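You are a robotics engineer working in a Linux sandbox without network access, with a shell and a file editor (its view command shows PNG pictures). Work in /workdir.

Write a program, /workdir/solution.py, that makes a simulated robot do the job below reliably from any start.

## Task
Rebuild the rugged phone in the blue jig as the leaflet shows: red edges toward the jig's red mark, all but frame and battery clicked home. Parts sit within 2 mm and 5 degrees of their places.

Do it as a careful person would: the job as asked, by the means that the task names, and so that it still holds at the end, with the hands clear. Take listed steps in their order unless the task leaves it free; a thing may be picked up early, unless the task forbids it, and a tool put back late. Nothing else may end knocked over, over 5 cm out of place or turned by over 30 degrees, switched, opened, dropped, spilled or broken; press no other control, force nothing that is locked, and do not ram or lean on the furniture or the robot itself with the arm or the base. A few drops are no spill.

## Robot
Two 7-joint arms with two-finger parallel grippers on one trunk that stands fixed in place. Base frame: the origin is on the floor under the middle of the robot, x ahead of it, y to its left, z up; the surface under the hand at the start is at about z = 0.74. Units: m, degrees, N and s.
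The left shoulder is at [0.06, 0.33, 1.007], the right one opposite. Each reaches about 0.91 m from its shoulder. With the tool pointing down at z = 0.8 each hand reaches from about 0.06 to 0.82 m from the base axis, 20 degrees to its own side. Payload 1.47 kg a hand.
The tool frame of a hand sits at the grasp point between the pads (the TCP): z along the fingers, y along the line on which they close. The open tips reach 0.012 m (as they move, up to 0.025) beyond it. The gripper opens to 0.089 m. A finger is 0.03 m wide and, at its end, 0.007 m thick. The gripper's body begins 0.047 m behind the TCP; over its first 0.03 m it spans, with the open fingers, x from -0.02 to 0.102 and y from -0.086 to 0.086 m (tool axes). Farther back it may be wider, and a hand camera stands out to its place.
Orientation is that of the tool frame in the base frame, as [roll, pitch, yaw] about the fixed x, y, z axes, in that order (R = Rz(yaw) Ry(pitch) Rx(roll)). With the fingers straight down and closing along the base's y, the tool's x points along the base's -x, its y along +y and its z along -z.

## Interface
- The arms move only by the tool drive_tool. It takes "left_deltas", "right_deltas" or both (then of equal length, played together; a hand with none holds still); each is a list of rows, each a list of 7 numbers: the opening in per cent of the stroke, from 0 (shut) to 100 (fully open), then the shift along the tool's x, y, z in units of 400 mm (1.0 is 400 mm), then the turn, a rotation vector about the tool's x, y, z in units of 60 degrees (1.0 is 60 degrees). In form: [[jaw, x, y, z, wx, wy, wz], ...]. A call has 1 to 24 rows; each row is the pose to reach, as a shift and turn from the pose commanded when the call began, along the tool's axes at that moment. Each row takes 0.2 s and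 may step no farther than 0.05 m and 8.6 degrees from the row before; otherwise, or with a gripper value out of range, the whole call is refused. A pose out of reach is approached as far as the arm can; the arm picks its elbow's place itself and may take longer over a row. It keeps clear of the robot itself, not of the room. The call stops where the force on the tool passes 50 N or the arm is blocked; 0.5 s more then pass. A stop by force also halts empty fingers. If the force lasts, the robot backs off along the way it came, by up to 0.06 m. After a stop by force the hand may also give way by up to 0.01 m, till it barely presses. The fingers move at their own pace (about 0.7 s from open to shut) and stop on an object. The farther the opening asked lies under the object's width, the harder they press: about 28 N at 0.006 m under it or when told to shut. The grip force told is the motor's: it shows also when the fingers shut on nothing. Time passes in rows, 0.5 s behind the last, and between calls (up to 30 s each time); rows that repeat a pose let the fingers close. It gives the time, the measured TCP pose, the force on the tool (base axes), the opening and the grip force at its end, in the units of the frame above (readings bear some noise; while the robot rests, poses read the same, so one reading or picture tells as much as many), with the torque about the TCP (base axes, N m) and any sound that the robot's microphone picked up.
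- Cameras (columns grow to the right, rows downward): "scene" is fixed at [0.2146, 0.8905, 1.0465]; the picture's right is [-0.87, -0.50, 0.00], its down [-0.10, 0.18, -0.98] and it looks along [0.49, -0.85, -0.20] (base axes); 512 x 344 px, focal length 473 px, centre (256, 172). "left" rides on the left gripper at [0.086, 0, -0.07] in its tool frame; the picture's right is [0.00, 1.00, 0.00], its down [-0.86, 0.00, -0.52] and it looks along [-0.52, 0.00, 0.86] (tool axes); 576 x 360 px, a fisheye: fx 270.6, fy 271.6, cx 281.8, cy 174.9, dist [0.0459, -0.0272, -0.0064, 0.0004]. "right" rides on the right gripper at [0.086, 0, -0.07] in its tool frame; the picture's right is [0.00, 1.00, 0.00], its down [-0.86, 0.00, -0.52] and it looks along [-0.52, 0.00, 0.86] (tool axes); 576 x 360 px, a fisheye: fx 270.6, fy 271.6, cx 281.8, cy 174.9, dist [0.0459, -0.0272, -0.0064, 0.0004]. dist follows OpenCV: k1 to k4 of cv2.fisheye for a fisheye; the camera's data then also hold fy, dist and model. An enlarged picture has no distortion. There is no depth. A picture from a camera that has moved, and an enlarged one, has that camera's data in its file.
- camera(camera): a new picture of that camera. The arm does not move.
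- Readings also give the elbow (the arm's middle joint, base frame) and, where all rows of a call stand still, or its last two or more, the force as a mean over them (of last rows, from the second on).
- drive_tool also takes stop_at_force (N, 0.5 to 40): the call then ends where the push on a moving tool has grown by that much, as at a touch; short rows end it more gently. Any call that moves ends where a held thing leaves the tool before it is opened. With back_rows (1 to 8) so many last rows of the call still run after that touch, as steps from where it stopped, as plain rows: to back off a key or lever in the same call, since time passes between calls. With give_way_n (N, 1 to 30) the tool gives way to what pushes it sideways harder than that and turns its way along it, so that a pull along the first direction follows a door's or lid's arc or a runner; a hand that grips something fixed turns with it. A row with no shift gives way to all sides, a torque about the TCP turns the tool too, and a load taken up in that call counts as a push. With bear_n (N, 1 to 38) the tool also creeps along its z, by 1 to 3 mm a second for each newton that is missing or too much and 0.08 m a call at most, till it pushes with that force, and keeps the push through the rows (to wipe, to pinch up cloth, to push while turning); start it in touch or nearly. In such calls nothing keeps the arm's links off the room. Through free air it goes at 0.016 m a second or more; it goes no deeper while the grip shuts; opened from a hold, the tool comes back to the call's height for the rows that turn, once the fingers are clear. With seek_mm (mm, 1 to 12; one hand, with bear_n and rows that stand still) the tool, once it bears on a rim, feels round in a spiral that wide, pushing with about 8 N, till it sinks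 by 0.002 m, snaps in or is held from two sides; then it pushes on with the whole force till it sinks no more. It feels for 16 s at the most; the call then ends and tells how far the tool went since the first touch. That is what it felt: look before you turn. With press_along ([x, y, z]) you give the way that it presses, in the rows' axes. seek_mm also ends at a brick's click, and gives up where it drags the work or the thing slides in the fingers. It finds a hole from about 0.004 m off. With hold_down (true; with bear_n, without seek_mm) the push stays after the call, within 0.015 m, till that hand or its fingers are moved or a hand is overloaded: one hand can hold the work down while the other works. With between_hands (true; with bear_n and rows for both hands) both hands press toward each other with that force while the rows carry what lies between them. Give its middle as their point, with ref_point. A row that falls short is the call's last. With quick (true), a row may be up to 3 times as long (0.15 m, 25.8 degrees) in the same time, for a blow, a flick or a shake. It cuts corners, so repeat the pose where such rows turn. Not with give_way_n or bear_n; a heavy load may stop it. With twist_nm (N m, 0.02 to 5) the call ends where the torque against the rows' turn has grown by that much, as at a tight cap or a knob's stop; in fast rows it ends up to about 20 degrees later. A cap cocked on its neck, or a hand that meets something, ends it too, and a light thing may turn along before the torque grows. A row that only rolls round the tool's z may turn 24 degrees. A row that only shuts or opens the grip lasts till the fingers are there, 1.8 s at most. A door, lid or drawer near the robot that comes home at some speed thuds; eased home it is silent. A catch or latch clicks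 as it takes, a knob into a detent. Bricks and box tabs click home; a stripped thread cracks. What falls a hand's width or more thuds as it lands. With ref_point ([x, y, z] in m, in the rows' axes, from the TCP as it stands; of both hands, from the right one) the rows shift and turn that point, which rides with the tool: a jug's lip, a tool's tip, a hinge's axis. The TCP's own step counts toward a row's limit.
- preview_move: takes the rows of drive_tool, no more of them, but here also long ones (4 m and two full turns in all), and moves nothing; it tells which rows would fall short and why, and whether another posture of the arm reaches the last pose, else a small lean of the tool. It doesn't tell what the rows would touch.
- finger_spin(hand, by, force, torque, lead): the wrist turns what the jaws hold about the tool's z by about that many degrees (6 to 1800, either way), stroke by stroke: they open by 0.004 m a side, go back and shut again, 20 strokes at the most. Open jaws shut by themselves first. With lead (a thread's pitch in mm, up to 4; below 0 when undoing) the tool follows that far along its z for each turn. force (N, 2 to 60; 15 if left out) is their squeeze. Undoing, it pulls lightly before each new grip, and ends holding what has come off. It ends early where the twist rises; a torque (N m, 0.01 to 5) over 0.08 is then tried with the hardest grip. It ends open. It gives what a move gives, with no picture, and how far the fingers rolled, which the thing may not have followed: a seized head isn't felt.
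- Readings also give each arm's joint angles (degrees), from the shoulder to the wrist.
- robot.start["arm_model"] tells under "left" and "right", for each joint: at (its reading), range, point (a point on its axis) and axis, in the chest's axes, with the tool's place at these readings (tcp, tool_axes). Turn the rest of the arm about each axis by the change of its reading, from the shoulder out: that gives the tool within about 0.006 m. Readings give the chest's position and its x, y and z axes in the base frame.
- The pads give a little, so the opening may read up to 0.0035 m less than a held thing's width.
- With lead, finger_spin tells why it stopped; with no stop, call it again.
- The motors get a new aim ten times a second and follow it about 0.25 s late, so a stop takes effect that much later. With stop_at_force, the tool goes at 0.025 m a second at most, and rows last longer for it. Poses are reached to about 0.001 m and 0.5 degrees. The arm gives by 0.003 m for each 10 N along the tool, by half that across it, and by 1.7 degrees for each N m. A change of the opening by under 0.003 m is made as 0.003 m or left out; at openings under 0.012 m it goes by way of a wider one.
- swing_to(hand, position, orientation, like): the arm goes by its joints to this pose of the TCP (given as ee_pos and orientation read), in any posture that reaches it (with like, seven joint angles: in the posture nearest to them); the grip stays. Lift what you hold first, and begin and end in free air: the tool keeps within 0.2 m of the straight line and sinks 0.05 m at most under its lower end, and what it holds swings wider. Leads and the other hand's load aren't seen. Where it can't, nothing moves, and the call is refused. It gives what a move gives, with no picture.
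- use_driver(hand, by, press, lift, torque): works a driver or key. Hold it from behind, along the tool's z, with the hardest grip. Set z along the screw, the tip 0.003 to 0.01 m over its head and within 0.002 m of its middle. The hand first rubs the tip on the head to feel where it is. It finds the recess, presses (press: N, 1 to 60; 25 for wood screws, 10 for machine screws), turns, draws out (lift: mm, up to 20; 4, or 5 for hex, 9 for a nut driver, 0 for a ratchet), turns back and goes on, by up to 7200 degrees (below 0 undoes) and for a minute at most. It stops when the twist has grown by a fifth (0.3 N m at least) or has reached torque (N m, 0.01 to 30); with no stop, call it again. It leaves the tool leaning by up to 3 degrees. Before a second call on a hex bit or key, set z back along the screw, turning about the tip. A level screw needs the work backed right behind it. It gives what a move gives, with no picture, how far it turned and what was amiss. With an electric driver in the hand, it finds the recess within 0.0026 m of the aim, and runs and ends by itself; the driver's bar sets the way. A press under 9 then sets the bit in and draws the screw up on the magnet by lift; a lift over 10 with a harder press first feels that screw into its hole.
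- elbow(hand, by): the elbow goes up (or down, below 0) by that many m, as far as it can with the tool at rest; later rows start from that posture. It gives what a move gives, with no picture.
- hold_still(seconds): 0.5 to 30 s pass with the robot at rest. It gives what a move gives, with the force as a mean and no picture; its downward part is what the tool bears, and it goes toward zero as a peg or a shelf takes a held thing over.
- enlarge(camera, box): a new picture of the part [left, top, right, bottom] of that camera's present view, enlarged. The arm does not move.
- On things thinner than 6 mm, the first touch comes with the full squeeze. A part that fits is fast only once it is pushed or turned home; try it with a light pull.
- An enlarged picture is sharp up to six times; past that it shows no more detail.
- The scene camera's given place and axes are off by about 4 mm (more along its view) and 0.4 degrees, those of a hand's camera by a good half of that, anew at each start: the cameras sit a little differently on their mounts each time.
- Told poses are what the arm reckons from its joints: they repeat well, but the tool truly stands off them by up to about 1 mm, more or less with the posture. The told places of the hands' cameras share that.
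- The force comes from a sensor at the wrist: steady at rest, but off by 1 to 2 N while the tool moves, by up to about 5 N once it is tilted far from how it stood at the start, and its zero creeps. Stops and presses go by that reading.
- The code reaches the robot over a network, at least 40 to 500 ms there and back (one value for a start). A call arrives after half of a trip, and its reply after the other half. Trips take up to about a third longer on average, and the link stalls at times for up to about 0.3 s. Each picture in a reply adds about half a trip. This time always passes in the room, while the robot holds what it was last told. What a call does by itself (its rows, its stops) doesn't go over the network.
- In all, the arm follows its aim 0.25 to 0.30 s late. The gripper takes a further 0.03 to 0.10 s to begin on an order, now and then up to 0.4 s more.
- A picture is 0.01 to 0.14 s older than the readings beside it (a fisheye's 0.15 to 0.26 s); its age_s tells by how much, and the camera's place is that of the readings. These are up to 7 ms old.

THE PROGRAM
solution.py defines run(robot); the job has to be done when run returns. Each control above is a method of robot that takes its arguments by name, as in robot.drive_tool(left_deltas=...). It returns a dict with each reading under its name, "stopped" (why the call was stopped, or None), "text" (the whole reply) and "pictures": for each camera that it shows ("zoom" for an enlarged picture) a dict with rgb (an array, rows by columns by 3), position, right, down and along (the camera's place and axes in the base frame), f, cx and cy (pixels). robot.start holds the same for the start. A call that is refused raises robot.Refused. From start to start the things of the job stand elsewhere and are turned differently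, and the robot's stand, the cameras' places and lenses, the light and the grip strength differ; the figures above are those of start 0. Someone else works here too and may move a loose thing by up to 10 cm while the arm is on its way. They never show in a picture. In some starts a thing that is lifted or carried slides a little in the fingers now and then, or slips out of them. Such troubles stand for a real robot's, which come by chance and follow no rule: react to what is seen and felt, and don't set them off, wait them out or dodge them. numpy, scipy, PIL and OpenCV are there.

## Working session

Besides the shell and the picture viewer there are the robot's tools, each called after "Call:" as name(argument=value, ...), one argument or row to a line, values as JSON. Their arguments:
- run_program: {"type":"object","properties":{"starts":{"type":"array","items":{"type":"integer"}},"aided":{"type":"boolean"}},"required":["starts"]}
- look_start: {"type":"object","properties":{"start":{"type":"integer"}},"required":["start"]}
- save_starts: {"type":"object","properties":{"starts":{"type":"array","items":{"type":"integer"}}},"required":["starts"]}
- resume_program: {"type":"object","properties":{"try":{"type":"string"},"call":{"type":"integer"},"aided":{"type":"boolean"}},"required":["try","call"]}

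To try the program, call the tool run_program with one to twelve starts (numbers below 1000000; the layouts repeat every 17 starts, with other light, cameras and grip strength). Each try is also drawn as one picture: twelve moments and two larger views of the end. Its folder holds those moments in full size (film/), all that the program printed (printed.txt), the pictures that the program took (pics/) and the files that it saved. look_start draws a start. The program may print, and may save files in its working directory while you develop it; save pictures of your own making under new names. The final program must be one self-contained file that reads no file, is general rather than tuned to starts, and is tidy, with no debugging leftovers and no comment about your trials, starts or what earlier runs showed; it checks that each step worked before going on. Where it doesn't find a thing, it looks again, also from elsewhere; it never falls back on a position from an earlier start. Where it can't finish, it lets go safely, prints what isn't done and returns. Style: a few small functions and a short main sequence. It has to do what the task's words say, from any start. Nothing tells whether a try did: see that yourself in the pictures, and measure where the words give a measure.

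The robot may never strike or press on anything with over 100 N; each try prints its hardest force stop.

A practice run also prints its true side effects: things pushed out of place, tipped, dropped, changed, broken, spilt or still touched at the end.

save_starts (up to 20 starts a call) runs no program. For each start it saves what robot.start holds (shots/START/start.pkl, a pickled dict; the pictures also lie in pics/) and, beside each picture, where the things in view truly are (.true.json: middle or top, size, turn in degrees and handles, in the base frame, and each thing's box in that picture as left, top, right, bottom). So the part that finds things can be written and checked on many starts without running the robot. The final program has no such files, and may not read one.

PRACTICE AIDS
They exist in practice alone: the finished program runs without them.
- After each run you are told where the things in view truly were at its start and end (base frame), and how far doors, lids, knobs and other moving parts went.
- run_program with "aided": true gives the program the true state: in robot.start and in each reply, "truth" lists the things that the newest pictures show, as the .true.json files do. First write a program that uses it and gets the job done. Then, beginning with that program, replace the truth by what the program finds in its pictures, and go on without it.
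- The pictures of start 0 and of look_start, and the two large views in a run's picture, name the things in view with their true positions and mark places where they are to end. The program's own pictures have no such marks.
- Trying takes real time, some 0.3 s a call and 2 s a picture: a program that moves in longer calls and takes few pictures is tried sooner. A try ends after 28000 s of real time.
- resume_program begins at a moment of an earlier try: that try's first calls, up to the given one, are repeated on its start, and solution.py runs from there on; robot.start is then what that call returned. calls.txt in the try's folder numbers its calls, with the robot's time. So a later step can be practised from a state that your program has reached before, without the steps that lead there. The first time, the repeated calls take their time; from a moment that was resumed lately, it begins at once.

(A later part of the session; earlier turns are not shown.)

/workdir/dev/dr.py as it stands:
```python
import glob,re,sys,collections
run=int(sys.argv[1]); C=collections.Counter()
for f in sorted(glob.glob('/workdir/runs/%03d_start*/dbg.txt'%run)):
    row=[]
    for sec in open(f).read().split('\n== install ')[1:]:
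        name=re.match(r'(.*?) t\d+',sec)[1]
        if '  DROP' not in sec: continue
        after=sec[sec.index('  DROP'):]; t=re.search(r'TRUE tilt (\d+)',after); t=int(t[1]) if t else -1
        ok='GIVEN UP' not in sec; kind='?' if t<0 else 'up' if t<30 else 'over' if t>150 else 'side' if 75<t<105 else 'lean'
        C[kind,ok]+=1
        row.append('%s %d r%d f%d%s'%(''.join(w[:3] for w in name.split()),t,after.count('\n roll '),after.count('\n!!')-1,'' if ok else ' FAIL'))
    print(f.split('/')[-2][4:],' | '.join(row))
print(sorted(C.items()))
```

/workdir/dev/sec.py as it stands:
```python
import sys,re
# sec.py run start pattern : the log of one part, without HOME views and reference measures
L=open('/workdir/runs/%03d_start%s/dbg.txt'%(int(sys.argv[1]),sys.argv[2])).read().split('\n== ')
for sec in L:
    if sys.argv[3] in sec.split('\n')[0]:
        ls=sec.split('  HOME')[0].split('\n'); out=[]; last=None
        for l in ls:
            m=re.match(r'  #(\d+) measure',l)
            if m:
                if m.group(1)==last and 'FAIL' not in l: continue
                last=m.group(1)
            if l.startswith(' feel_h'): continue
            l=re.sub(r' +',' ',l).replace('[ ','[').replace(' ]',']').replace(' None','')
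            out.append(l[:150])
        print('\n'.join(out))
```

Call:
run_program(
  starts=[14,2,7,6,4,5,9,11,12,15,16,8],
  aided=true,
)

```text
start 14: the program ran to its end; ended at 4231 s after 1951 calls; force stops 0; side effects: none; picture: runs/054_start14/film.png
truly, at the start (base frame, m): screen frame middle [0.735, 0.202, 0.744], turned 89.0 degrees; thick battery middle [0.805, 0.02, 0.755], turned -90.0 degrees; logic board middle [0.63, 0.02, 0.753], turned -90.0 degrees; charging board middle [0.715, 0.02, 0.753], turned -90.0 degrees; main camera middle [0.603, 0.406, 0.754], turned -90.0 degrees; wide camera middle [0.604, 0.354, 0.754], turned -90.0 degrees; earpiece middle [0.659, 0.406, 0.754], turned -90.0 degrees; large shield middle [0.66, 0.354, 0.753], turned -90.0 degrees; small shield middle [0.715, 0.406, 0.753], turned -90.0 degrees; loudspeaker middle [0.716, 0.354, 0.754], turned -90.0 degrees; back shell middle [0.827, 0.19, 0.747], turned 95.0 degrees; lens cover middle [0.772, 0.355, 0.753], turned -90.0 degrees; card hatch middle [0.828, 0.355, 0.753], turned -90.0 degrees; screw pot middle [0.606, 0.497, 0.752], turned -90.0 degrees; pot lid middle [0.575, 0.55, 0.744], turned -90.0 degrees; pot lid middle [0.636, 0.55, 0.744], turned -90.0 degrees
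truly, at the end (base frame, m): screen frame middle [0.625, 0.21, 0.756], turned -90.0 degrees; thick battery middle [0.626, 0.199, 0.762], turned -90.0 degrees; logic board middle [0.625, 0.254, 0.761], turned -90.0 degrees; charging board middle [0.625, 0.155, 0.761], turned -90.0 degrees; main camera middle [0.639, 0.267, 0.765], turned 180.0 degrees; wide camera middle [0.623, 0.267, 0.765], turned -90.0 degrees; earpiece middle [0.608, 0.267, 0.765], turned -90.0 degrees; large shield middle [0.636, 0.242, 0.764], turned -91.0 degrees; small shield middle [0.61, 0.242, 0.764], turned 90.0 degrees; loudspeaker middle [0.636, 0.155, 0.765], turned -91.0 degrees; back shell middle [0.625, 0.21, 0.765], turned -90.0 degrees; lens cover middle [0.631, 0.267, 0.774], turned -90.0 degrees; finger sensor middle [0.625, 0.236, 0.774], turned -136.0 degrees; card hatch middle [0.625, 0.164, 0.774], turned -90.0 degrees; pillar cap middle [0.355, -0.32, 0.748], turned -90.0 degrees; stop collar middle [0.355, -0.255, 0.747], turned -90.0 degrees
earpiece: the fingers met something
earpiece: the fingers met something
earpiece: the hand was stopped on its way
main camera: the hand was stopped on its way
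main camera: it could not be laid ready
large shield: it was not gripped
thick battery: the hand was stopped on its way

start 2: the program ran to its end; ended at 4142 s after 1973 calls; force stops 0; side effects: none; picture: runs/054_start2/film.png
truly, at the start (base frame, m): screen frame middle [0.687, 0.177, 0.744], turned 100.0 degrees; thick battery middle [0.75, 0.03, 0.755], turned -89.0 degrees; logic board middle [0.575, 0.028, 0.753], turned -89.0 degrees; charging board middle [0.66, 0.029, 0.753], turned -89.0 degrees; main camera middle [0.493, 0.412, 0.754], turned -96.0 degrees; wide camera middle [0.488, 0.36, 0.754], turned -96.0 degrees; earpiece middle [0.549, 0.406, 0.754], turned -96.0 degrees; large shield middle [0.543, 0.354, 0.753], turned -96.0 degrees; small shield middle [0.604, 0.4, 0.753], turned -96.0 degrees; loudspeaker middle [0.599, 0.348, 0.754], turned -96.0 degrees; back shell middle [0.786, 0.195, 0.747], turned -82.0 degrees; lens cover middle [0.655, 0.342, 0.753], turned -96.0 degrees; finger sensor middle [0.716, 0.388, 0.753], turned -96.0 degrees; card hatch middle [0.71, 0.336, 0.753], turned -96.0 degrees; screw pot middle [0.556, 0.497, 0.752], turned -90.0 degrees; long parts board middle [0.602, 0.374, 0.745], turned -96.0 degrees
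truly, at the end (base frame, m): screen frame middle [0.575, 0.209, 0.756], turned -90.0 degrees; thick battery middle [0.576, 0.199, 0.762], turned -90.0 degrees; logic board middle [0.575, 0.253, 0.761], turned -90.0 degrees; charging board middle [0.575, 0.154, 0.761], turned -90.0 degrees; main camera middle [0.589, 0.266, 0.765], turned 91.0 degrees; wide camera middle [0.573, 0.266, 0.765], turned -90.0 degrees; earpiece middle [0.558, 0.266, 0.765], turned -89.0 degrees; large shield middle [0.527, 0.357, 0.746], turned -96.0 degrees; small shield middle [0.56, 0.241, 0.764], turned -90.0 degrees; loudspeaker middle [0.586, 0.154, 0.765], turned -90.0 degrees; back shell middle [0.575, 0.209, 0.765], turned -90.0 degrees; lens cover middle [0.581, 0.266, 0.774], turned -90.0 degrees; finger sensor middle [0.575, 0.235, 0.774], turned -99.0 degrees; card hatch middle [0.575, 0.163, 0.774], turned -90.0 degrees; eyepiece middle [0.39, -0.274, 0.765], turned -90.0 degrees; eyepiece middle [0.39, -0.334, 0.765], turned -90.0 degrees
screen frame: it was not gripped
main camera: the fingers met something
large shield: it does not lie loose where it was seen
large shield: the fingers met something
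large shield: it does not lie loose where it was seen
large shield: it does not lie loose where it was seen
large shield: it does not lie loose where it was seen
large shield: it does not lie loose where it was seen
large shield: the fingers met something
large shield: it was not gripped
large shield: TEST: too many
large shield: TEST: too many
large shield: TEST: too many
large shield: TEST: too many
large shield: TEST: too many
large shield: TEST: too many
GIVEN UP large shield
finger sensor: it does not lie loose where it was seen

start 7: the program ran to its end; ended at 2572 s after 1337 calls; force stops 0; side effects: none; picture: runs/054_start7/film.png
truly, at the start (base frame, m): screen frame middle [0.646, 0.206, 0.744], turned 87.0 degrees; thick battery middle [0.709, 0.039, 0.755], turned -91.0 degrees; logic board middle [0.534, 0.041, 0.753], turned -91.0 degrees; charging board middle [0.619, 0.04, 0.753], turned -91.0 degrees; main camera middle [0.502, 0.411, 0.754], turned -91.0 degrees; wide camera middle [0.501, 0.359, 0.754], turned -91.0 degrees; earpiece middle [0.558, 0.41, 0.754], turned -91.0 degrees; large shield middle [0.557, 0.358, 0.753], turned -91.0 degrees; small shield middle [0.614, 0.409, 0.753], turned -91.0 degrees; loudspeaker middle [0.613, 0.357, 0.754], turned -91.0 degrees; vibration motor middle [0.67, 0.407, 0.754], turned -91.0 degrees; back shell middle [0.728, 0.213, 0.747], turned -91.0 degrees; lens cover middle [0.669, 0.356, 0.753], turned -91.0 degrees; finger sensor middle [0.726, 0.406, 0.753], turned -91.0 degrees; card hatch middle [0.725, 0.354, 0.753], turned -91.0 degrees; microscope head middle [0.564, -0.085, 0.8], turned -90.0 degrees
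truly, at the end (base frame, m): screen frame middle [0.525, 0.21, 0.756], turned -90.0 degrees; thick battery middle [0.525, 0.199, 0.762], turned -90.0 degrees; logic board middle [0.525, 0.254, 0.761], turned -90.0 degrees; charging board middle [0.525, 0.155, 0.761], turned -90.0 degrees; main camera middle [0.539, 0.267, 0.765], turned -90.0 degrees; wide camera middle [0.522, 0.267, 0.765], turned -89.0 degrees; large shield middle [0.536, 0.242, 0.764], turned -90.0 degrees; small shield middle [0.51, 0.241, 0.764], turned 91.0 degrees; loudspeaker middle [0.536, 0.155, 0.765], turned -90.0 degrees; back shell middle [0.525, 0.21, 0.765], turned -90.0 degrees; lens cover middle [0.531, 0.267, 0.774], turned -89.0 degrees; finger sensor middle [0.525, 0.236, 0.774], turned -97.0 degrees; card hatch middle [0.525, 0.164, 0.774], turned 90.0 degrees; eyepiece middle [0.34, -0.274, 0.765], turned -90.0 degrees; eyepiece middle [0.34, -0.334, 0.765], turned -90.0 degrees; stage clip middle [0.324, -0.216, 0.759], turned 180.0 degrees
lens cover: it does not lie loose where it was seen
finger sensor: it does not lie loose where it was seen

start 6: the program ran to its end; ended at 2327 s after 1127 calls; force stops 0; side effects: none; picture: runs/054_start6/film.png
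truly, at the start (base frame, m): screen frame middle [0.418, 0.213, 0.744], turned 59.0 degrees; thick battery middle [0.671, 0.028, 0.755], turned -89.0 degrees; logic board middle [0.496, 0.025, 0.753], turned -89.0 degrees; charging board middle [0.581, 0.026, 0.753], turned -89.0 degrees; main camera middle [0.487, 0.429, 0.754], turned -91.0 degrees; wide camera middle [0.487, 0.377, 0.754], turned -91.0 degrees; earpiece middle [0.543, 0.428, 0.754], turned -91.0 degrees; large shield middle [0.543, 0.376, 0.753], turned -91.0 degrees; small shield middle [0.599, 0.428, 0.753], turned -91.0 degrees; loudspeaker middle [0.599, 0.376, 0.754], turned -91.0 degrees; back shell middle [0.712, 0.249, 0.747], turned -95.0 degrees; lens cover middle [0.655, 0.375, 0.753], turned -91.0 degrees; finger sensor middle [0.711, 0.426, 0.753], turned -91.0 degrees; card hatch middle [0.711, 0.374, 0.753], turned -91.0 degrees; microscope head middle [0.564, -0.085, 0.8], turned -90.0 degrees; narrow parts board middle [0.586, 0.026, 0.745], turned -89.0 degrees
truly, at the end (base frame, m): screen frame middle [0.525, 0.21, 0.756], turned -90.0 degrees; thick battery middle [0.525, 0.199, 0.762], turned -90.0 degrees; logic board middle [0.525, 0.254, 0.761], turned -90.0 degrees; charging board middle [0.525, 0.155, 0.761], turned -90.0 degrees; main camera middle [0.539, 0.267, 0.765], turned -90.0 degrees; wide camera middle [0.522, 0.267, 0.765], turned -180.0 degrees; large shield middle [0.536, 0.242, 0.764], turned -90.0 degrees; small shield middle [0.51, 0.242, 0.764], turned -90.0 degrees; loudspeaker middle [0.536, 0.155, 0.765], turned -90.0 degrees; back shell middle [0.525, 0.21, 0.765], turned -90.0 degrees; lens cover middle [0.53, 0.267, 0.774], turned -89.0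 degrees; finger sensor middle [0.525, 0.236, 0.774], turned -88.0 degrees; card hatch middle [0.525, 0.164, 0.774], turned -90.0 degrees; eyepiece middle [0.34, -0.274, 0.765], turned -90.0 degrees; eyepiece middle [0.34, -0.334, 0.765], turned -90.0 degrees; stage clip middle [0.324, -0.216, 0.759], turned 180.0 degrees

start 4: the program ran to its end; ended at 3184 s after 1471 calls; force stops 0; side effects: none; picture: runs/054_start4/film.png
truly, at the start (base frame, m): screen frame middle [0.644, 0.23, 0.744], turned -94.0 degrees; thick battery middle [0.682, 0.026, 0.755], turned -94.0 degrees; logic board middle [0.508, 0.038, 0.753], turned -94.0 degrees; charging board middle [0.593, 0.032, 0.753], turned -94.0 degrees; main camera middle [0.439, 0.416, 0.754], turned -91.0 degrees; wide camera middle [0.438, 0.364, 0.754], turned -91.0 degrees; earpiece middle [0.495, 0.415, 0.754], turned -91.0 degrees; large shield middle [0.494, 0.363, 0.753], turned -91.0 degrees; small shield middle [0.551, 0.414, 0.753], turned -91.0 degrees; loudspeaker middle [0.55, 0.362, 0.754], turned -91.0 degrees; vibration motor middle [0.607, 0.413, 0.754], turned -91.0 degrees; back shell middle [0.737, 0.209, 0.747], turned -86.0 degrees; lens cover middle [0.606, 0.361, 0.753], turned -91.0 degrees; finger sensor middle [0.663, 0.412, 0.753], turned -91.0 degrees; card hatch middle [0.662, 0.36, 0.753], turned -91.0 degrees; screw pot middle [0.506, 0.497, 0.752], turned -90.0 degrees
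truly, at the end (base frame, m): screen frame middle [0.525, 0.21, 0.756], turned -90.0 degrees; thick battery middle [0.525, 0.199, 0.762], turned -90.0 degrees; logic board middle [0.525, 0.254, 0.761], turned -90.0 degrees; charging board middle [0.525, 0.155, 0.761], turned -90.0 degrees; main camera middle [0.539, 0.268, 0.765], turned 0.0 degrees; wide camera middle [0.523, 0.267, 0.765], turned 90.0 degrees; earpiece middle [0.508, 0.267, 0.765], turned -90.0 degrees; large shield middle [0.536, 0.243, 0.764], turned -90.0 degrees; small shield middle [0.51, 0.242, 0.764], turned 90.0 degrees; loudspeaker middle [0.536, 0.156, 0.765], turned -91.0 degrees; back shell middle [0.525, 0.21, 0.765], turned -90.0 degrees; lens cover middle [0.531, 0.268, 0.774], turned 90.0 degrees; finger sensor middle [0.525, 0.236, 0.774], turned 113.0 degrees; card hatch middle [0.525, 0.164, 0.774], turned -90.0 degrees; eyepiece middle [0.34, -0.274, 0.765], turned -90.0 degrees; eyepiece middle [0.34, -0.334, 0.765], turned -90.0 degrees
main camera: the fingers met something
main camera: the fingers met something
main camera: the fingers met something
main camera: the fingers met something
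finger sensor: it does not lie loose where it was seen

start 5: the program ran to its end; ended at 2388 s after 1298 calls; force stops 0; side effects: none; picture: runs/054_start5/film.png
truly, at the start (base frame, m): screen frame middle [0.692, 0.264, 0.744], turned -91.0 degrees; thick battery middle [0.725, 0.079, 0.755], turned -93.0 degrees; logic board middle [0.551, 0.089, 0.753], turned -93.0 degrees; charging board middle [0.635, 0.085, 0.753], turned -93.0 degrees; main camera middle [0.536, 0.48, 0.754], turned -94.0 degrees; wide camera middle [0.533, 0.428, 0.754], turned -94.0 degrees; earpiece middle [0.592, 0.476, 0.754], turned -94.0 degrees; large shield middle [0.589, 0.424, 0.753], turned -94.0 degrees; small shield middle [0.648, 0.472, 0.753], turned -94.0 degrees; loudspeaker middle [0.645, 0.421, 0.754], turned -94.0 degrees; vibration motor middle [0.704, 0.469, 0.754], turned -94.0 degrees; back shell middle [0.78, 0.26, 0.747], turned -90.0 degrees; lens cover middle [0.701, 0.417, 0.753], turned -94.0 degrees; finger sensor middle [0.76, 0.465, 0.753], turned -94.0 degrees; card hatch middle [0.757, 0.414, 0.753], turned -94.0 degrees; stage clip middle [0.374, -0.12, 0.759], turned 180.0 degrees
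truly, at the end (base frame, m): screen frame middle [0.575, 0.26, 0.756], turned -90.0 degrees; thick battery middle [0.576, 0.249, 0.762], turned -90.0 degrees; logic board middle [0.575, 0.304, 0.761], turned -90.0 degrees; charging board middle [0.575, 0.205, 0.761], turned -90.0 degrees; main camera middle [0.589, 0.317, 0.765], turned -90.0 degrees; wide camera middle [0.572, 0.317, 0.765], turned -90.0 degrees; large shield middle [0.586, 0.292, 0.764], turned -90.0 degrees; small shield middle [0.56, 0.292, 0.764], turned -90.0 degrees; loudspeaker middle [0.586, 0.205, 0.765], turned -90.0 degrees; back shell middle [0.575, 0.26, 0.765], turned -90.0 degrees; lens cover middle [0.581, 0.317, 0.774], turned -90.0 degrees; finger sensor middle [0.575, 0.286, 0.774], turned -81.0 degrees; card hatch middle [0.575, 0.214, 0.774], turned -90.0 degrees; eyepiece middle [0.39, -0.284, 0.765], turned -90.0 degrees; pillar cap middle [0.305, -0.27, 0.748], turned -90.0 degrees; eyepiece middle [0.39, -0.224, 0.765], turned -90.0 degrees
screen frame: the hand was stopped on its way
screen frame: the fingers met something
screen frame: it does not lie loose where it was seen
screen frame: it was not gripped
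screen frame: the fingers met something

start 9: the program ran to its end; ended at 4420 s after 2047 calls; force stops 0; side effects: none; picture: runs/054_start9/film.png
truly, at the start (base frame, m): screen frame middle [0.44, 0.231, 0.744], turned -57.0 degrees; thick battery middle [0.755, 0.07, 0.755], turned -90.0 degrees; logic board middle [0.58, 0.07, 0.753], turned -90.0 degrees; charging board middle [0.665, 0.07, 0.753], turned -90.0 degrees; main camera middle [0.563, 0.469, 0.754], turned -87.0 degrees; wide camera middle [0.566, 0.417, 0.754], turned -87.0 degrees; earpiece middle [0.619, 0.471, 0.754], turned -87.0 degrees; large shield middle [0.622, 0.419, 0.753], turned -87.0 degrees; small shield middle [0.675, 0.474, 0.753], turned -87.0 degrees; loudspeaker middle [0.678, 0.422, 0.754], turned -87.0 degrees; back shell middle [0.709, 0.222, 0.747], turned -28.0 degrees; lens cover middle [0.734, 0.425, 0.753], turned -87.0 degrees; card hatch middle [0.789, 0.428, 0.753], turned -87.0 degrees; microscope head middle [0.614, -0.035, 0.8], turned -90.0 degrees; stage clip middle [0.374, -0.12, 0.759], turned 180.0 degrees; pillar middle [0.77, -0.04, 0.837], turned -90.0 degrees
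truly, at the end (base frame, m): screen frame middle [0.576, 0.26, 0.756], turned -90.0 degrees; thick battery middle [0.576, 0.25, 0.762], turned -90.0 degrees; logic board middle [0.576, 0.304, 0.761], turned -90.0 degrees; charging board middle [0.576, 0.205, 0.761], turned -90.0 degrees; main camera middle [0.59, 0.317, 0.765], turned -89.0 degrees; large shield middle [0.594, 0.352, 0.75], turned -67.0 degrees; loudspeaker middle [0.587, 0.205, 0.765], turned -90.0 degrees; back shell middle [0.576, 0.26, 0.765], turned -90.0 degrees; lens cover middle [0.581, 0.317, 0.774], turned -90.0 degrees; finger sensor middle [0.576, 0.286, 0.774], turned -94.0 degrees; card hatch middle [0.576, 0.214, 0.774], turned -90.0 degrees; eyepiece middle [0.39, -0.284, 0.765], turned -90.0 degrees; pillar cap middle [0.305, -0.27, 0.748], turned -90.0 degrees; eyepiece middle [0.39, -0.224, 0.765], turned -90.0 degrees; stop collar middle [0.305, -0.205, 0.747], turned -90.0 degrees; stage clip middle [0.374, -0.166, 0.759], turned 180.0 degrees
earpiece: it does not lie loose where it was seen
earpiece: it could not be laid ready
large shield: the fingers met something
large shield: the fingers met something
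large shield: the fingers met something
large shield: the fingers met something
large shield: it does not lie loose where it was seen
large shield: it does not lie loose where it was seen
large shield: the fingers met something
large shield: TEST: too many
large shield: TEST: too many
large shield: TEST: too many
large shield: TEST: too many
large shield: TEST: too many
large shield: TEST: too many
GIVEN UP large shield

start 11: the program ran to its end; ended at 3227 s after 1706 calls; force stops 0; side effects: none; picture: runs/054_start11/film.png
truly, at the start (base frame, m): screen frame middle [0.675, 0.263, 0.744], turned -90.0 degrees; thick battery middle [0.679, 0.126, 0.755], turned -91.0 degrees; logic board middle [0.505, 0.129, 0.753], turned -91.0 degrees; charging board middle [0.59, 0.128, 0.753], turned -91.0 degrees; main camera middle [0.565, 0.532, 0.754], turned -94.0 degrees; wide camera middle [0.562, 0.481, 0.754], turned -94.0 degrees; earpiece middle [0.621, 0.528, 0.754], turned -94.0 degrees; large shield middle [0.617, 0.477, 0.753], turned -94.0 degrees; small shield middle [0.677, 0.524, 0.753], turned -94.0 degrees; loudspeaker middle [0.673, 0.473, 0.754], turned -94.0 degrees; back shell middle [0.762, 0.291, 0.747], turned -95.0 degrees; lens cover middle [0.729, 0.468, 0.753], turned -94.0 degrees; card hatch middle [0.785, 0.464, 0.753], turned -94.0 degrees; stage clip middle [0.374, -0.07, 0.759], turned 180.0 degrees; stage clip middle [0.374, -0.116, 0.759], turned 180.0 degrees; stage disc middle [0.31, -0.075, 0.744], turned -90.0 degrees
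truly, at the end (base frame, m): screen frame middle [0.575, 0.31, 0.756], turned -90.0 degrees; thick battery middle [0.576, 0.3, 0.762], turned -90.0 degrees; logic board middle [0.576, 0.354, 0.761], turned -90.0 degrees; charging board middle [0.575, 0.255, 0.761], turned -90.0 degrees; main camera middle [0.59, 0.367, 0.765], turned -90.0 degrees; large shield middle [0.587, 0.342, 0.764], turned -90.0 degrees; small shield middle [0.561, 0.342, 0.764], turned -90.0 degrees; loudspeaker middle [0.586, 0.255, 0.765], turned -90.0 degrees; back shell middle [0.575, 0.31, 0.765], turned -90.0 degrees; lens cover middle [0.582, 0.367, 0.774], turned -89.0 degrees; finger sensor middle [0.339, 0.264, 0.747], turned 37.0 degrees; card hatch middle [0.575, 0.264, 0.774], turned 90.0 degrees; eyepiece middle [0.39, -0.234, 0.765], turned -90.0 degrees; pillar cap middle [0.305, -0.22, 0.748], turned -90.0 degrees; eyepiece middle [0.39, -0.174, 0.765], turned -90.0 degrees; stop collar middle [0.305, -0.155, 0.747], turned -90.0 degrees
earpiece: it does not lie loose where it was seen
lens cover: it was not gripped
finger sensor: it does not lie loose where it was seen
finger sensor: it does not lie loose where it was seen
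finger sensor: the fingers met something
finger sensor: the fingers met something
finger sensor: the fingers met something
finger sensor: the fingers met something
finger sensor: it was not gripped
finger sensor: TEST: too many
finger sensor: TEST: too many
finger sensor: TEST: too many
finger sensor: TEST: too many
finger sensor: TEST: too many
finger sensor: TEST: too many
GIVEN UP finger sensor

start 12: the program ran to its end; ended at 3143 s after 1632 calls; force stops 0; side effects: none; picture: runs/054_start12/film.png
truly, at the start (base frame, m): screen frame middle [0.727, 0.229, 0.744], turned 93.0 degrees; thick battery middle [0.804, 0.05, 0.755], turned -88.0 degrees; logic board middle [0.629, 0.043, 0.753], turned -88.0 degrees; charging board middle [0.714, 0.046, 0.753], turned -88.0 degrees; main camera middle [0.522, 0.403, 0.754], turned -88.0 degrees; wide camera middle [0.524, 0.351, 0.754], turned -88.0 degrees; earpiece middle [0.578, 0.405, 0.754], turned -88.0 degrees; large shield middle [0.58, 0.353, 0.753], turned -88.0 degrees; small shield middle [0.634, 0.407, 0.753], turned -88.0 degrees; loudspeaker middle [0.636, 0.355, 0.754], turned -88.0 degrees; back shell middle [0.814, 0.186, 0.747], turned -88.0 degrees; lens cover middle [0.692, 0.356, 0.753], turned -88.0 degrees; finger sensor middle [0.746, 0.41, 0.753], turned -88.0 degrees; card hatch middle [0.748, 0.358, 0.753], turned -88.0 degrees; stage clip middle [0.424, -0.17, 0.759], turned 180.0 degrees; microscope head middle [0.664, -0.085, 0.8], turned -90.0 degrees
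truly, at the end (base frame, m): screen frame middle [0.625, 0.21, 0.756], turned -90.0 degrees; thick battery middle [0.626, 0.2, 0.762], turned -90.0 degrees; logic board middle [0.625, 0.254, 0.761], turned -90.0 degrees; charging board middle [0.625, 0.155, 0.761], turned -90.0 degrees; main camera middle [0.639, 0.267, 0.765], turned -90.0 degrees; earpiece middle [0.608, 0.267, 0.765], turned -91.0 degrees; large shield middle [0.636, 0.242, 0.764], turned -90.0 degrees; small shield middle [0.61, 0.242, 0.764], turned -90.0 degrees; loudspeaker middle [0.636, 0.155, 0.765], turned -91.0 degrees; back shell middle [0.625, 0.21, 0.765], turned -90.0 degrees; lens cover middle [0.631, 0.267, 0.774], turned -90.0 degrees; finger sensor middle [0.625, 0.236, 0.774], turned -119.0 degrees; card hatch middle [0.625, 0.164, 0.774], turned -90.0 degrees; pillar cap middle [0.355, -0.32, 0.748], turned -90.0 degrees; stop collar middle [0.355, -0.255, 0.747], turned -90.0 degrees; eyepiece middle [0.44, -0.274, 0.765], turned -90.0 degrees
thick battery: it slipped from the fingers
finger sensor: it does not lie loose where it was seen
finger sensor: the fingers met something
finger sensor: the hand was stopped on its way

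start 15: the program ran to its end; ended at 2279 s after 1075 calls; force stops 0; side effects: none; picture: runs/054_start15/film.png
truly, at the start (base frame, m): screen frame middle [0.689, 0.233, 0.744], turned 91.0 degrees; thick battery middle [0.755, 0.07, 0.755], turned -90.0 degrees; logic board middle [0.58, 0.07, 0.753], turned -90.0 degrees; charging board middle [0.665, 0.07, 0.753], turned -90.0 degrees; main camera middle [0.516, 0.474, 0.754], turned -98.0 degrees; wide camera middle [0.508, 0.423, 0.754], turned -98.0 degrees; earpiece middle [0.571, 0.466, 0.754], turned -98.0 degrees; large shield middle [0.564, 0.415, 0.753], turned -98.0 degrees; small shield middle [0.627, 0.458, 0.753], turned -98.0 degrees; loudspeaker middle [0.619, 0.407, 0.754], turned -98.0 degrees; back shell middle [0.775, 0.258, 0.747], turned -85.0 degrees; lens cover middle [0.675, 0.399, 0.753], turned -98.0 degrees; card hatch middle [0.73, 0.391, 0.753], turned -98.0 degrees; pot lid middle [0.525, 0.6, 0.744], turned -90.0 degrees; screw pot middle [0.556, 0.547, 0.752], turned -90.0 degrees; stage clip middle [0.374, -0.12, 0.759], turned 180.0 degrees
truly, at the end (base frame, m): screen frame middle [0.575, 0.26, 0.756], turned -90.0 degrees; thick battery middle [0.575, 0.25, 0.762], turned -90.0 degrees; logic board middle [0.575, 0.304, 0.761], turned -90.0 degrees; charging board middle [0.575, 0.205, 0.761], turned -90.0 degrees; main camera middle [0.589, 0.317, 0.765], turned -90.0 degrees; wide camera middle [0.572, 0.317, 0.765], turned -89.0 degrees; large shield middle [0.586, 0.292, 0.764], turned -90.0 degrees; small shield middle [0.56, 0.292, 0.764], turned -90.0 degrees; loudspeaker middle [0.586, 0.205, 0.765], turned -90.0 degrees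; back shell middle [0.575, 0.26, 0.765], turned -90.0 degrees; lens cover middle [0.581, 0.317, 0.774], turned -90.0 degrees; card hatch middle [0.575, 0.214, 0.774], turned -90.0 degrees; eyepiece middle [0.39, -0.284, 0.765], turned -90.0 degrees; pillar cap middle [0.305, -0.27, 0.748], turned -90.0 degrees; eyepiece middle [0.39, -0.224, 0.765], turned -90.0 degrees; stop collar middle [0.305, -0.205, 0.747], turned -90.0 degrees
lens cover: it could not be laid ready

start 16: the program ran to its end; ended at 1895 s after 939 calls; force stops 0; side effects: none; picture: runs/054_start16/film.png
truly, at the start (base frame, m): screen frame middle [0.388, 0.239, 0.744], turned 96.0 degrees; thick battery middle [0.631, 0.069, 0.755], turned -90.0 degrees; logic board middle [0.456, 0.069, 0.753], turned -90.0 degrees; charging board middle [0.541, 0.069, 0.753], turned -90.0 degrees; main camera middle [0.503, 0.469, 0.754], turned -92.0 degrees; wide camera middle [0.502, 0.417, 0.754], turned -92.0 degrees; earpiece middle [0.559, 0.467, 0.754], turned -92.0 degrees; large shield middle [0.558, 0.415, 0.753], turned -92.0 degrees; small shield middle [0.615, 0.465, 0.753], turned -92.0 degrees; loudspeaker middle [0.614, 0.413, 0.754], turned -92.0 degrees; back shell middle [0.691, 0.222, 0.747], turned -5.0 degrees; lens cover middle [0.67, 0.412, 0.753], turned -92.0 degrees; card hatch middle [0.726, 0.41, 0.753], turned -92.0 degrees; microscope head middle [0.564, -0.035, 0.8], turned -90.0 degrees; screw pot middle [0.506, 0.547, 0.752], turned -90.0 degrees; pot lid middle [0.475, 0.6, 0.744], turned -90.0 degrees
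truly, at the end (base frame, m): screen frame middle [0.525, 0.26, 0.756], turned -90.0 degrees; thick battery middle [0.526, 0.25, 0.762], turned -90.0 degrees; logic board middle [0.525, 0.304, 0.761], turned -90.0 degrees; charging board middle [0.525, 0.205, 0.761], turned -90.0 degrees; main camera middle [0.539, 0.317, 0.765], turned -89.0 degrees; wide camera middle [0.523, 0.317, 0.765], turned 90.0 degrees; earpiece middle [0.508, 0.317, 0.765], turned -90.0 degrees; large shield middle [0.536, 0.292, 0.764], turned -90.0 degrees; small shield middle [0.51, 0.292, 0.764], turned -90.0 degrees; loudspeaker middle [0.536, 0.205, 0.765], turned -90.0 degrees; back shell middle [0.525, 0.26, 0.765], turned -90.0 degrees; lens cover middle [0.531, 0.317, 0.774], turned -90.0 degrees; finger sensor middle [0.525, 0.286, 0.774], turned -93.0 degrees; card hatch middle [0.525, 0.214, 0.774], turned -90.0 degrees; eyepiece middle [0.34, -0.284, 0.765], turned -90.0 degrees; eyepiece middle [0.34, -0.224, 0.765], turned -90.0 degrees
wide camera: the fingers met something

start 8: the program ran to its end; ended at 5000 s after 2594 calls; force stops 0; side effects: none; picture: runs/054_start8/film.png
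truly, at the start (base frame, m): screen frame middle [0.694, 0.241, 0.744], turned -80.0 degrees; thick battery middle [0.772, 0.087, 0.755], turned -86.0 degrees; logic board middle [0.597, 0.074, 0.753], turned -86.0 degrees; charging board middle [0.682, 0.08, 0.753], turned -86.0 degrees; main camera middle [0.562, 0.483, 0.754], turned -92.0 degrees; wide camera middle [0.56, 0.431, 0.754], turned -92.0 degrees; earpiece middle [0.618, 0.482, 0.754], turned -92.0 degrees; large shield middle [0.616, 0.43, 0.753], turned -92.0 degrees; small shield middle [0.674, 0.48, 0.753], turned -92.0 degrees; loudspeaker middle [0.672, 0.428, 0.754], turned -92.0 degrees; back shell middle [0.796, 0.277, 0.747], turned -96.0 degrees; lens cover middle [0.728, 0.426, 0.753], turned -92.0 degrees; finger sensor middle [0.786, 0.477, 0.753], turned -92.0 degrees; card hatch middle [0.784, 0.425, 0.753], turned -92.0 degrees; microscope head middle [0.614, -0.035, 0.8], turned -90.0 degrees; stage clip middle [0.374, -0.12, 0.759], turned 180.0 degrees
truly, at the end (base frame, m): screen frame middle [0.575, 0.26, 0.756], turned -90.0 degrees; thick battery middle [0.575, 0.25, 0.762], turned -90.0 degrees; logic board middle [0.575, 0.304, 0.761], turned -90.0 degrees; charging board middle [0.575, 0.205, 0.761], turned -90.0 degrees; main camera middle [0.589, 0.317, 0.765], turned -90.0 degrees; wide camera middle [0.573, 0.317, 0.765], turned -90.0 degrees; large shield middle [0.46, 0.292, 0.75], turned -131.0 degrees; small shield middle [0.56, 0.292, 0.764], turned -90.0 degrees; loudspeaker middle [0.586, 0.205, 0.765], turned -91.0 degrees; back shell middle [0.575, 0.26, 0.765], turned -90.0 degrees; lens cover middle [0.581, 0.317, 0.774], turned -90.0 degrees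; finger sensor middle [0.575, 0.286, 0.774], turned -93.0 degrees; card hatch middle [0.575, 0.214, 0.774], turned -90.0 degrees; eyepiece middle [0.39, -0.284, 0.765], turned -90.0 degrees; pillar cap middle [0.305, -0.27, 0.748], turned -90.0 degrees; eyepiece middle [0.39, -0.224, 0.765], turned -90.0 degrees
large shield: the hand was stopped on its way
large shield: the hand was stopped on its way
large shield: it could not be laid ready
large shield: it could not be laid ready
large shield: it could not be laid ready
large shield: it could not be laid ready
large shield: it could not be laid ready
large shield: TEST: too many
large shield: TEST: too many
large shield: TEST: too many
large shield: TEST: too many
large shield: TEST: too many
large shield: TEST: too many
GIVEN UP large shield
```

```bash
cd /workdir/dev; python3 dr.py 54 | tail -80 | cut -c1-150 | awk '{print}' | tail -12; python3 sec.py 54 2 'large shield' | grep -v 'parked\| rec #.*F4x\|^ z \|touch' | head -48
```

```text
start12 widcam 180 r2 f0 | maicam 0 r0 f0 | larshi 0 r0 f0 | smashi 180 r2 f0 | vibmot 0 r0 f0 | lencov 5 r0 f0 | finsen 90 r2 f3 | carhat 0 r0 f0
start14 widcam 33 r0 f0 | ear 0 r0 f3 | maicam 90 r4 f2 | larshi 0 r0 f1 | smashi 0 r0 f0 | vibmot 90 r3 f0 | lou 0 r0 f0 | finsen 180 r2 f0
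start15 maicam 0 r0 f0 | lencov 0 r0 f1 | carhat 0 r0 f0
start16 widcam 0 r0 f1 | smashi 19 r0 f0 | vibmot 0 r0 f0 | lencov 11 r0 f0 | finsen 0 r0 f0 | carhat 0 r0 f0
start2 ear 0 r0 f0 | maicam 180 r2 f1 | smashi 0 r0 f0 | vibmot 0 r0 f0 | lou 0 r0 f0 | lencov 180 r2 f0 | finsen 180 r2 f1 | carhat 180 r2 f0
start4 widcam 90 r1 f0 | ear 180 r1 f0 | maicam 90 r0 f4 | smashi 3 r0 f0 | vibmot 0 r0 f0 | lou 0 r0 f0 | lencov 18 r0 f0 | finsen 180 r2 f1 | carhat
start5 ear 90 r3 f0 | larshi 180 r2 f0 | vibmot 180 r1 f0 | lencov 0 r0 f0 | finsen 90 r1 f0 | carhat 0 r0 f0
start6 widcam 0 r0 f0 | ear 0 r0 f0 | maicam 0 r0 f0 | larshi 16 r0 f0 | smashi 0 r0 f0 | vibmot 0 r0 f0 | lou 34 r0 f0 | lencov 0 r0 f0 | finsen 0 r0
start7 maicam 180 r2 f0 | smashi 0 r0 f0 | vibmot 0 r0 f0 | lou 0 r0 f0 | lencov 9 r0 f1 | finsen 180 r1 f1 | carhat 180 r2 f0
start8 ear 180 r2 f0 | maicam 90 r3 f0 | larshi 0 r0 f14 FAIL
start9 widcam 0 r0 f0 | ear 90 r2 f2 | maicam 0 r0 f0 | larshi 41 r0 f14 FAIL | smashi 0 r0 f0 | lou 0 r0 f0
[(('lean', False), 1), (('lean', True), 2), (('over', False), 1), (('over', True), 17), (('side', True), 10), (('up', False), 1), (('up', True), 50)]
install large shield t1160 J [-116. -49. 113. 109. 54. 61. 63.]
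 rec #101 0.31 [530. 356. 751. 85.] | 0.17 [540. 355. 751. 85.]
 rec all 0.28 [577. 109. 751. 0.] | 0.28 [651. 30. 751. 90.] | 0.27 [600. 349. 751. 85.] | 0.23 [584. 36. 751. 0.] | 0.22 [529. 354. 751. 175.]
 rec #118 0.38 [577. 111. 751. -0.] | 0.17 [555. 112. 751. -0.]
 rec #119 0.22 [649. 30. 751. -0.] | 0.21 [669. 30. 751. 180.]
 rec #120 0.27 [600. 350. 751. 175.] | 0.14 [578. 352. 751. -2.]
 rec #121 0.25 [584. 20. 751. -0.] | 0.25 [584. 36. 751. -0.]
 rec #122 0.30 [530. 356. 751. -98.] | 0.17 [540. 355. 751. -95.]
 LOCATED upright [530. 356. 751. 85.]
 pick large shield t1240 J [-53. -32. 48. 144. 48. 34. -38.] Grip(turn=180, lean=0.0)
 #123 measure FAILED 0.20 0.32
!! large shield: it does not lie loose where it was seen
 rec #124 0.29 [527. 356. 751. 85.] | 0.20 [540. 355. 751. 85.]
 rec #124 F18x20 0.56 [527. 356. 751. 85.] | 0.45 [575. 311. 751. 91.]
 rec all 0.70 [667. 30. 751. 90.] | 0.59 [844. 539. 751. 0.] | 0.54 [583. 37. 751. 90.]
 rec #141 0.22 [649. 30. 751. 3.] | 0.22 [669. 31. 751. -0.]
 rec #141 F18x20 0.50 [649. 30. 751. 3.] | 0.48 [668. 30. 751. 93.]
 rec #142 0.12 [850. 510. 751. -0.] | 0.12 [850. 524. 751. -0.]
 rec #142 F18x20 0.27 [850. 556. 751. -0.] | 0.26 [850. 568. 751. -0.]
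 rec #143 0.25 [584. 21. 751. -0.] | 0.24 [584. 36. 751. -0.]
 rec #143 F18x20 0.49 [584. 20. 751. -0.] | 0.46 [584. 36. 751. -0.]
 LOCATED TUMBLED (4.2, 20, 18) [575. 324. 751. 84.]
 loosen large shield t1356 J [-76. -18. 106. 117. 1. 31. 34.]
 stereo #145 4894 60 52 60 52 | 41 21 33 24 | 39 26 29 22
 stage large shield t1364 J [-28. -2. 23. 128. 9. 23. -13.] Grip(turn=90, lean=20)
 pick large shield t1367 J [-16. -35. 36. 152. 20. 29. 5.] Grip(turn=90, lean=20)
 #147 measure [576.34 323.04 726.12 84.33 -0. 0.] d [-1.03 -1.54 0. 0.12] 0.50 0.62
!! large shield: the fingers met something
 rec #148 0.36 [599. 350. 726. 84.] | 0.25 [575. 310. 726. -0.]
 rec #148 F18x20 0.65 [599. 351. 726. 84.] | 0.52 [575. 310. 726. -0.]
 rec all 0.62 [527. 356. 751. 85.] | 0.62 [842. 540. 751. 0.] | 0.57 [650. 30. 751. 90.] | 0.48 [573. 318. 751. 92.] | 0.48 [841. 187. 751. 0.]
 rec #165 0.13 [850. 570. 751. -0.] | 0.13 [850. 554. 751. -0.]
 rec #165 F18x20 0.26 [850. 522. 751. -0.] | 0.25 [850. 510. 751. -0.]
 rec #166 0.23 [649. 30. 751. 3.] | 0.22 [669. 31. 751. 180.]
 rec #166 F18x20 0.50 [649. 30. 751. 3.] | 0.47 [668. 30. 751. 93.]
 rec #167 0.34 [529. 357. 751. 173.] | 0.17 [541. 353. 751. 175.]
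 rec #167 F18x20 0.65 [529. 357. 751. 173.] | 0.36 [541. 355. 751. 85.]
 rec #168 0.28 [577. 310. 751. 179.] | 0.22 [600. 347. 751. 173.]
 rec #168 F18x20 0.57 [577. 309. 751. -178.] | 0.46 [597. 348. 751. 83.]
 rec #169 0.16 [848. 163. 751. -0.] | 0.13 [848. 192. 751. -0.]
 rec #169 F18x20 0.29 [849. 162. 751. 90.] | 0.26 [848. 193. 751. -3.]
 LOCATED upright [599. 350. 726. 84.]
 loosen large shield t1504 J [-31. 4. 47. 122. -23. 27. 33.]
 rec #170 0.34 [598. 350. 744. 84.] | -1.00 [596. 347. 744. 67.]
 rec #171 0.34 [599. 349. 744. 84.] | -1.00 [596. 347. 744. 90.]
 stereo #171 1642 26 20 26 20 | 20 12 26 15 | 26 12 26 8
 stage large shield t1511 J [-30. -0. 21. 126. 11. 24. -17.] Grip(turn=270, lean=20)
 pick large shield t1514 J [-16. -36. 36. 152. 21. 29. 4.] Grip(turn=270, lean=20)
```

```bash
cd /workdir/dev; python3 sec.py 54 9 'large shield' | grep 'LOCATED\|TRUE\|!!\|DROP\|stage\|roll\|drag\|measure\|held\|stereo\|^ z' | head -50
```

```text
 LOCATED upright [626. 418. 751. 94.]
 z 751.50
 #194 measure [626.47 418.69 751.56 92.85 0.04 -0.] d [0.47 -0.14 0.06 -1.54] 0.63 0.88
 held [-0.2 0. -25.54 -180. -0. 0.] w20.0 F [-1.7 1.3 -0.2] before [-1.6 1.38 -0.27]
 DROP [75.97 -24.63 -0.69 1.36 0.01 -0.]
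!! large shield: DROP
 TRUE tilt 41 [0.591, 0.353, 0.75]
 LOCATED TUMBLED (4.2, 20, 18) [578. 364. 752. 90.]
 stereo #218 5435 74 62 74 62 | 27 29 164 37 | 61 49 41 30
 stage large shield t2384 J [-44. -0. 34. 126. 12. 24. -20.] Grip(turn=0, lean=20)
 z 728.12
 #220 measure [576.61 360.69 728.12 90.48 0. 0.] d [-3.48 1.43 0. 0.26] 0.29 0.45
!! large shield: the fingers met something
 TRUE tilt 56 [0.594, 0.352, 0.751]
 LOCATED TUMBLED (4.2, 20, 18) [595. 345. 728. 97.]
 stereo #244 4848 188 150 188 150 | 96 177 241 99 | 297 81 149 166
 stage large shield t2538 J [-28. -1. 20. 126. 10. 24. -16.] Grip(turn=270, lean=20)
 z 740.42
 TRUE tilt 52 [0.594, 0.352, 0.75]
 #246 measure [595.64 345.02 740.42 98.85 0. 0.] d [0.47 -0.28 -0. 2.15] 0.48 0.65
!! large shield: the fingers met something
 LOCATED TUMBLED (4.2, 20, 18) [576. 365. 740. 90.]
 stereo #270 4602 63 107 63 107 | 77 61 154 73 | 193 68 61 90
 stage large shield t2683 J [-43. -1. 33. 126. 13. 24. -21.] Grip(turn=90, lean=20)
 z 728.32
 #272 measure [575.23 366.34 728.32 93.01 -0. 0.] d [0.86 0.93 0. 2.74] 0.39 0.37
!! large shield: the fingers met something
 LOCATED TUMBLED (4.2, 18, 20) [552. 392. 728. 93.]
 stereo #296 1425 36 25 36 25 | 54 18 32 21 | 40 28 37 25
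 stage large shield t2831 J [-29. -4. 15. 130. 19. 25. -28.] Grip(turn=270, lean=0.0)
 z 724.00
 #298 measure [551.75 392.06 724. 93.04 -0. 0.] d [0.31 0.04 0. 0.02] 0.37 0.43
!! large shield: the fingers met something
 LOCATED TUMBLED (4.2, 20, 18) [595. 393. 724. 92.]
 stereo #322 1175 31 3 31 3 | 31 10 37 15 | 29 3 32 4
 z 725.80
 #323 measure [594.77 393.5 725.8 92.63 0. 0.] d [0.13 0.21 -0. 0.76] 0.34 0.40
 drag large shield t3004 J [-19. 29. 13. 112. -10. 40. 2.] Grip(turn=270, lean=0.0)
 z 725.80
 LOCATED TUMBLED (18, 20, 4.2) [611. 433. 726. 90.]
 stereo #347 544 0 0 0 0 | 0 0 0 0 | 0 0 0 0
 stage large shield t3131 J [-35. 3. 18. 121. 18. 27. -31.] Grip(turn=180, lean=0.0)
 z 746.70
 #349 measure FAILED 0.22 0.32
!! large shield: it does not lie loose where it was seen
 LOCATED TUMBLED (18, 20, 4.2) [610. 431. 747. 90.]
 stereo #373 547 0 0 0 0 | 0 0 0 0 | 0 0 0 0
 stage large shield t3274 J [-51. 4. 34. 121. 16. 27. -30.] Grip(turn=180, lean=20)
 z 746.52
 #375 measure FAILED 0.29 0.31
```

```bash
cd /workdir/dev; python3 sec.py 54 11 'finger sensor' | grep 'LOCATED\|TRUE\|!!\|DROP\|stage\|roll\|drag\|measure\|held\|stereo\|^ z' | head -44;  echo; python3 sec.py 54 8 'large shield' | grep 'LOCATED\|TRUE\|!!\|DROP\|stage\|roll\|drag\|measure\|held\|stereo\|^ z' | head -44
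```

```text
 LOCATED upright [793. 516. 751. 86.]
 stage finger sensor t2129 J [-136. -13. 113. 117. 40. 34. -49.] Grip(turn=-90, lean=20)
 z 750.82
 #206 measure [792.99 516.96 750.84 85.56 -0. 0.01] d [1.05 0.3 0.02 -0.] 0.74 0.74
 held [-12.63 0. -24.85 90. -0. 20.] w12.9 F [-1.36 -0.09 -0.14] before [-1.48 -0.16 0.08]
 DROP [98.26 -56.17 -8.01 -4.23 -0. 0.]
!! finger sensor: DROP
 TRUE tilt 180 [0.631, 0.396, 0.742]
 LOCATED TUMBLED (13, 13, 4.5) [630. 395. 744. 86.]
 stereo #209 790 27 18 27 18 | 10 15 31 0 | 12 0 10 0
 stage finger sensor t2192 J [-50. 2. 37. 124. 14. 25. -24.] Grip(turn=270, lean=20)
 z 739.72
 #211 measure [630.75 396.46 739.74 85.7 -0. 0.01] d [1.18 -0.33 0.02 -0.] 0.84 1.00
 held [-12.86 0. -26.57 90. -0. 20.] w12.9 F [-1.69 -0.04 -0.11] before [-1.63 0. 0.17]
 TRUE tilt 180 [0.445, 0.283, 0.742]
 LOCATED TUMBLED (13, 13, 4.5) [444. 281. 740. 86.]
 roll finger sensor t2250 J [-31. -50. 39. 157. 43. 39. -23.]
 z 739.95
 #213 measure [444.76 283. 739.95 85.7 -0.01 0.] d [1.7 -0.59 -0. 0.] 0.78 1.00
 held [-16.25 0. -23.26 -180. 65. -0.] w12.9 F [-2.06 -0.09 1.03] before [-2.17 0.01 0.94]
 TRUE tilt 90 [0.339, 0.264, 0.747]
 LOCATED TUMBLED (4.5, 13, 13) [476. 247. 740. 122.]
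 stereo #233 0 0 0 0 0 | 0 0 0 0 | 0 0 0 0
 stage finger sensor t2350 J [-61. -44. 59. 142. 60. 43. -38.] Grip(turn=0, lean=0.0)
 z 727.70
 #235 measure FAILED 0.02 0.00
!! finger sensor: it does not lie loose where it was seen
 LOCATED TUMBLED (13, 13, 4.5) [512. 250. 728. 122.]
 stereo #255 1359 3 4 3 4 | 0 0 2 3 | 1 2 0 0
 stage finger sensor t2437 J [-75. -47. 68. 135. 67. 48. -42.] Grip(turn=90, lean=20)
 z 735.52
 #257 measure FAILED 0.01 0.00
!! finger sensor: it does not lie loose where it was seen
 LOCATED TUMBLED (4.5, 13, 13) [538. 290. 736. -179.]
 stereo #277 1957 44 23 44 23 | 38 20 58 18 | 66 23 37 42
 stage finger sensor t2523 J [-60. -17. 57. 134. 33. 27. -26.] Grip(turn=270, lean=20)
 z 747.12
 #279 measure [538.65 291.66 747.12 -179.44 0. -0.] d [-0.52 -1.73 0. -0.02] 0.48 0.52
!! finger sensor: the fingers met something
 LOCATED TUMBLED (4.5, 13, 13) [538. 275. 747. 179.]
 stereo #299 1897 28 51 28 51 | 21 22 74 37 | 65 15 33 52
 stage finger sensor t2610 J [-72. -26. 69. 133. 47. 33. -34.] Grip(turn=0, lean=20)
 z 744.22
 #301 measure [534.14 274.53 744.21 179.24 -0.04 0.] d [3.84 0.4 -0.01 0.71] 0.42 0.74

 LOCATED upright [617. 429. 751. 90.]
 z 751.40
 #129 measure [617.35 429.17 751.44 88.24 0.02 -0.] d [0.07 -0.35 0.04 -1.65] 0.63 0.94
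 held [0.03 0. -25.06 -180. -0. 0.] w20.1 F [0. 0. 0.3] before [0.11 -0.11 0.13]
 DROP [62.01 -17.28 15.37 -0.7 0.02 -0.]
!! large shield: DROP
 TRUE tilt 0 [0.593, 0.322, 0.77]
 LOCATED upright [593. 322. 768. 89.]
 stereo #153 4980 26 45 26 45 | 50 46 19 35 | 19 34 17 35
 stage large shield t1372 J [-30. -1. 25. 127. 8. 23. -11.] Grip(turn=180, lean=20)
 z 767.52
 #155 measure [593.34 321.99 767.54 89.53 -0.02 0.] d [0.49 -0.34 0.02 0.39] 0.72 1.00
 held [-12.14 0. -25.03 180. 20. -0.] w20.1 F [-0.25 0. -0.08] before [-0.16 -0.13 -0.03]
 TRUE tilt 0 [0.435, 0.233, 0.742]
 LOCATED upright [435. 232. 740. 89.]
 stereo #158 87 3 3 3 3 | 0 0 0 0 | 0 0 0 0
 z 740.40
 #159 measure [435.64 231.59 740.47 88.92 -0. -0.] d [-0.26 -1.04 0.07 -0.17] 0.78 0.86
 held [0.34 0. -25.73 0. -0. 0.] w20.1 F [0.2 -0.3 -0.2] before [-0.01 -0.23 -0.29]
 t1464 [586.3 290.9 800.4 90.1 -0.1 0.3] F [0.1 -0.1 -0.4] w13.3 the held thing left the tool; the commanded pose is now the measured o
!! large shield: the hand was stopped on its way
 TRUE tilt 0 [0.572, 0.292, 0.765]
 LOCATED upright [571. 291. 762. 48.]
 stereo #183 8297 12 29 12 29 | 12 27 15 7 | 6 10 6 24
 stage large shield t1571 J [-47. -4. 46. 129. 8. 24. -8.] Grip(turn=180, lean=45)
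 z 762.74
 TRUE tilt 0 [0.571, 0.292, 0.765]
 #185 measure [571.96 291.35 762.78 48.82 0. -0.] d [0.8 -0.15 0.04 0.94] 0.75 0.99
 held [-14.62 0. -25.82 180. 45. -0.] w20.1 F [-0.77 -0.3 -0.27] before [-0.72 -0.26 -0.28]
 TRUE tilt 0 [0.432, 0.231, 0.742]
 LOCATED upright [432. 231. 740. 48.]
 stereo #188 56 2 2 2 2 | 1 0 1 0 | 0 0 1 0
 z 740.40
 #189 measure [432.98 230.31 740.46 47.23 0.01 0.] d [0.07 -0.89 0.06 -0.6] 0.71 0.99
 held [-0.73 0. -25.44 0. -0. 0.] w20.1 F [0. -0.3 0.] before [0.16 -0.41 -0.14]
 t1661 [547.2 275.2 800.7 68.6 0.1 0.2] F [0.2 -0.3 0.] w12.5 the held thing left the tool; the commanded pose is now the measured o
!! large shield: the hand was stopped on its way
 TRUE tilt 90 [0.52, 0.261, 0.75]
 LOCATED TUMBLED (4.2, 18, 20) [522. 261. 752. 138.]
 stereo #213 3420 94 46 94 46 | 40 16 116 64 | 65 36 26 12
 stage large shield t1768 J [-31. -15. 33. 139. 16. 23. -10.] Grip(turn=90, lean=20)
 z 740.22
 #215 measure [520.9 260.72 740.21 136.78 0. -0.01] d [1.15 1.04 -0.01 -1.4] 0.74 0.97
 held [-14.42 0. -26.98 -90. -0. -20.] w4.6 F [-0.23 -0.22 -0.12] before [-0.07 -0.21 -0.08]
```

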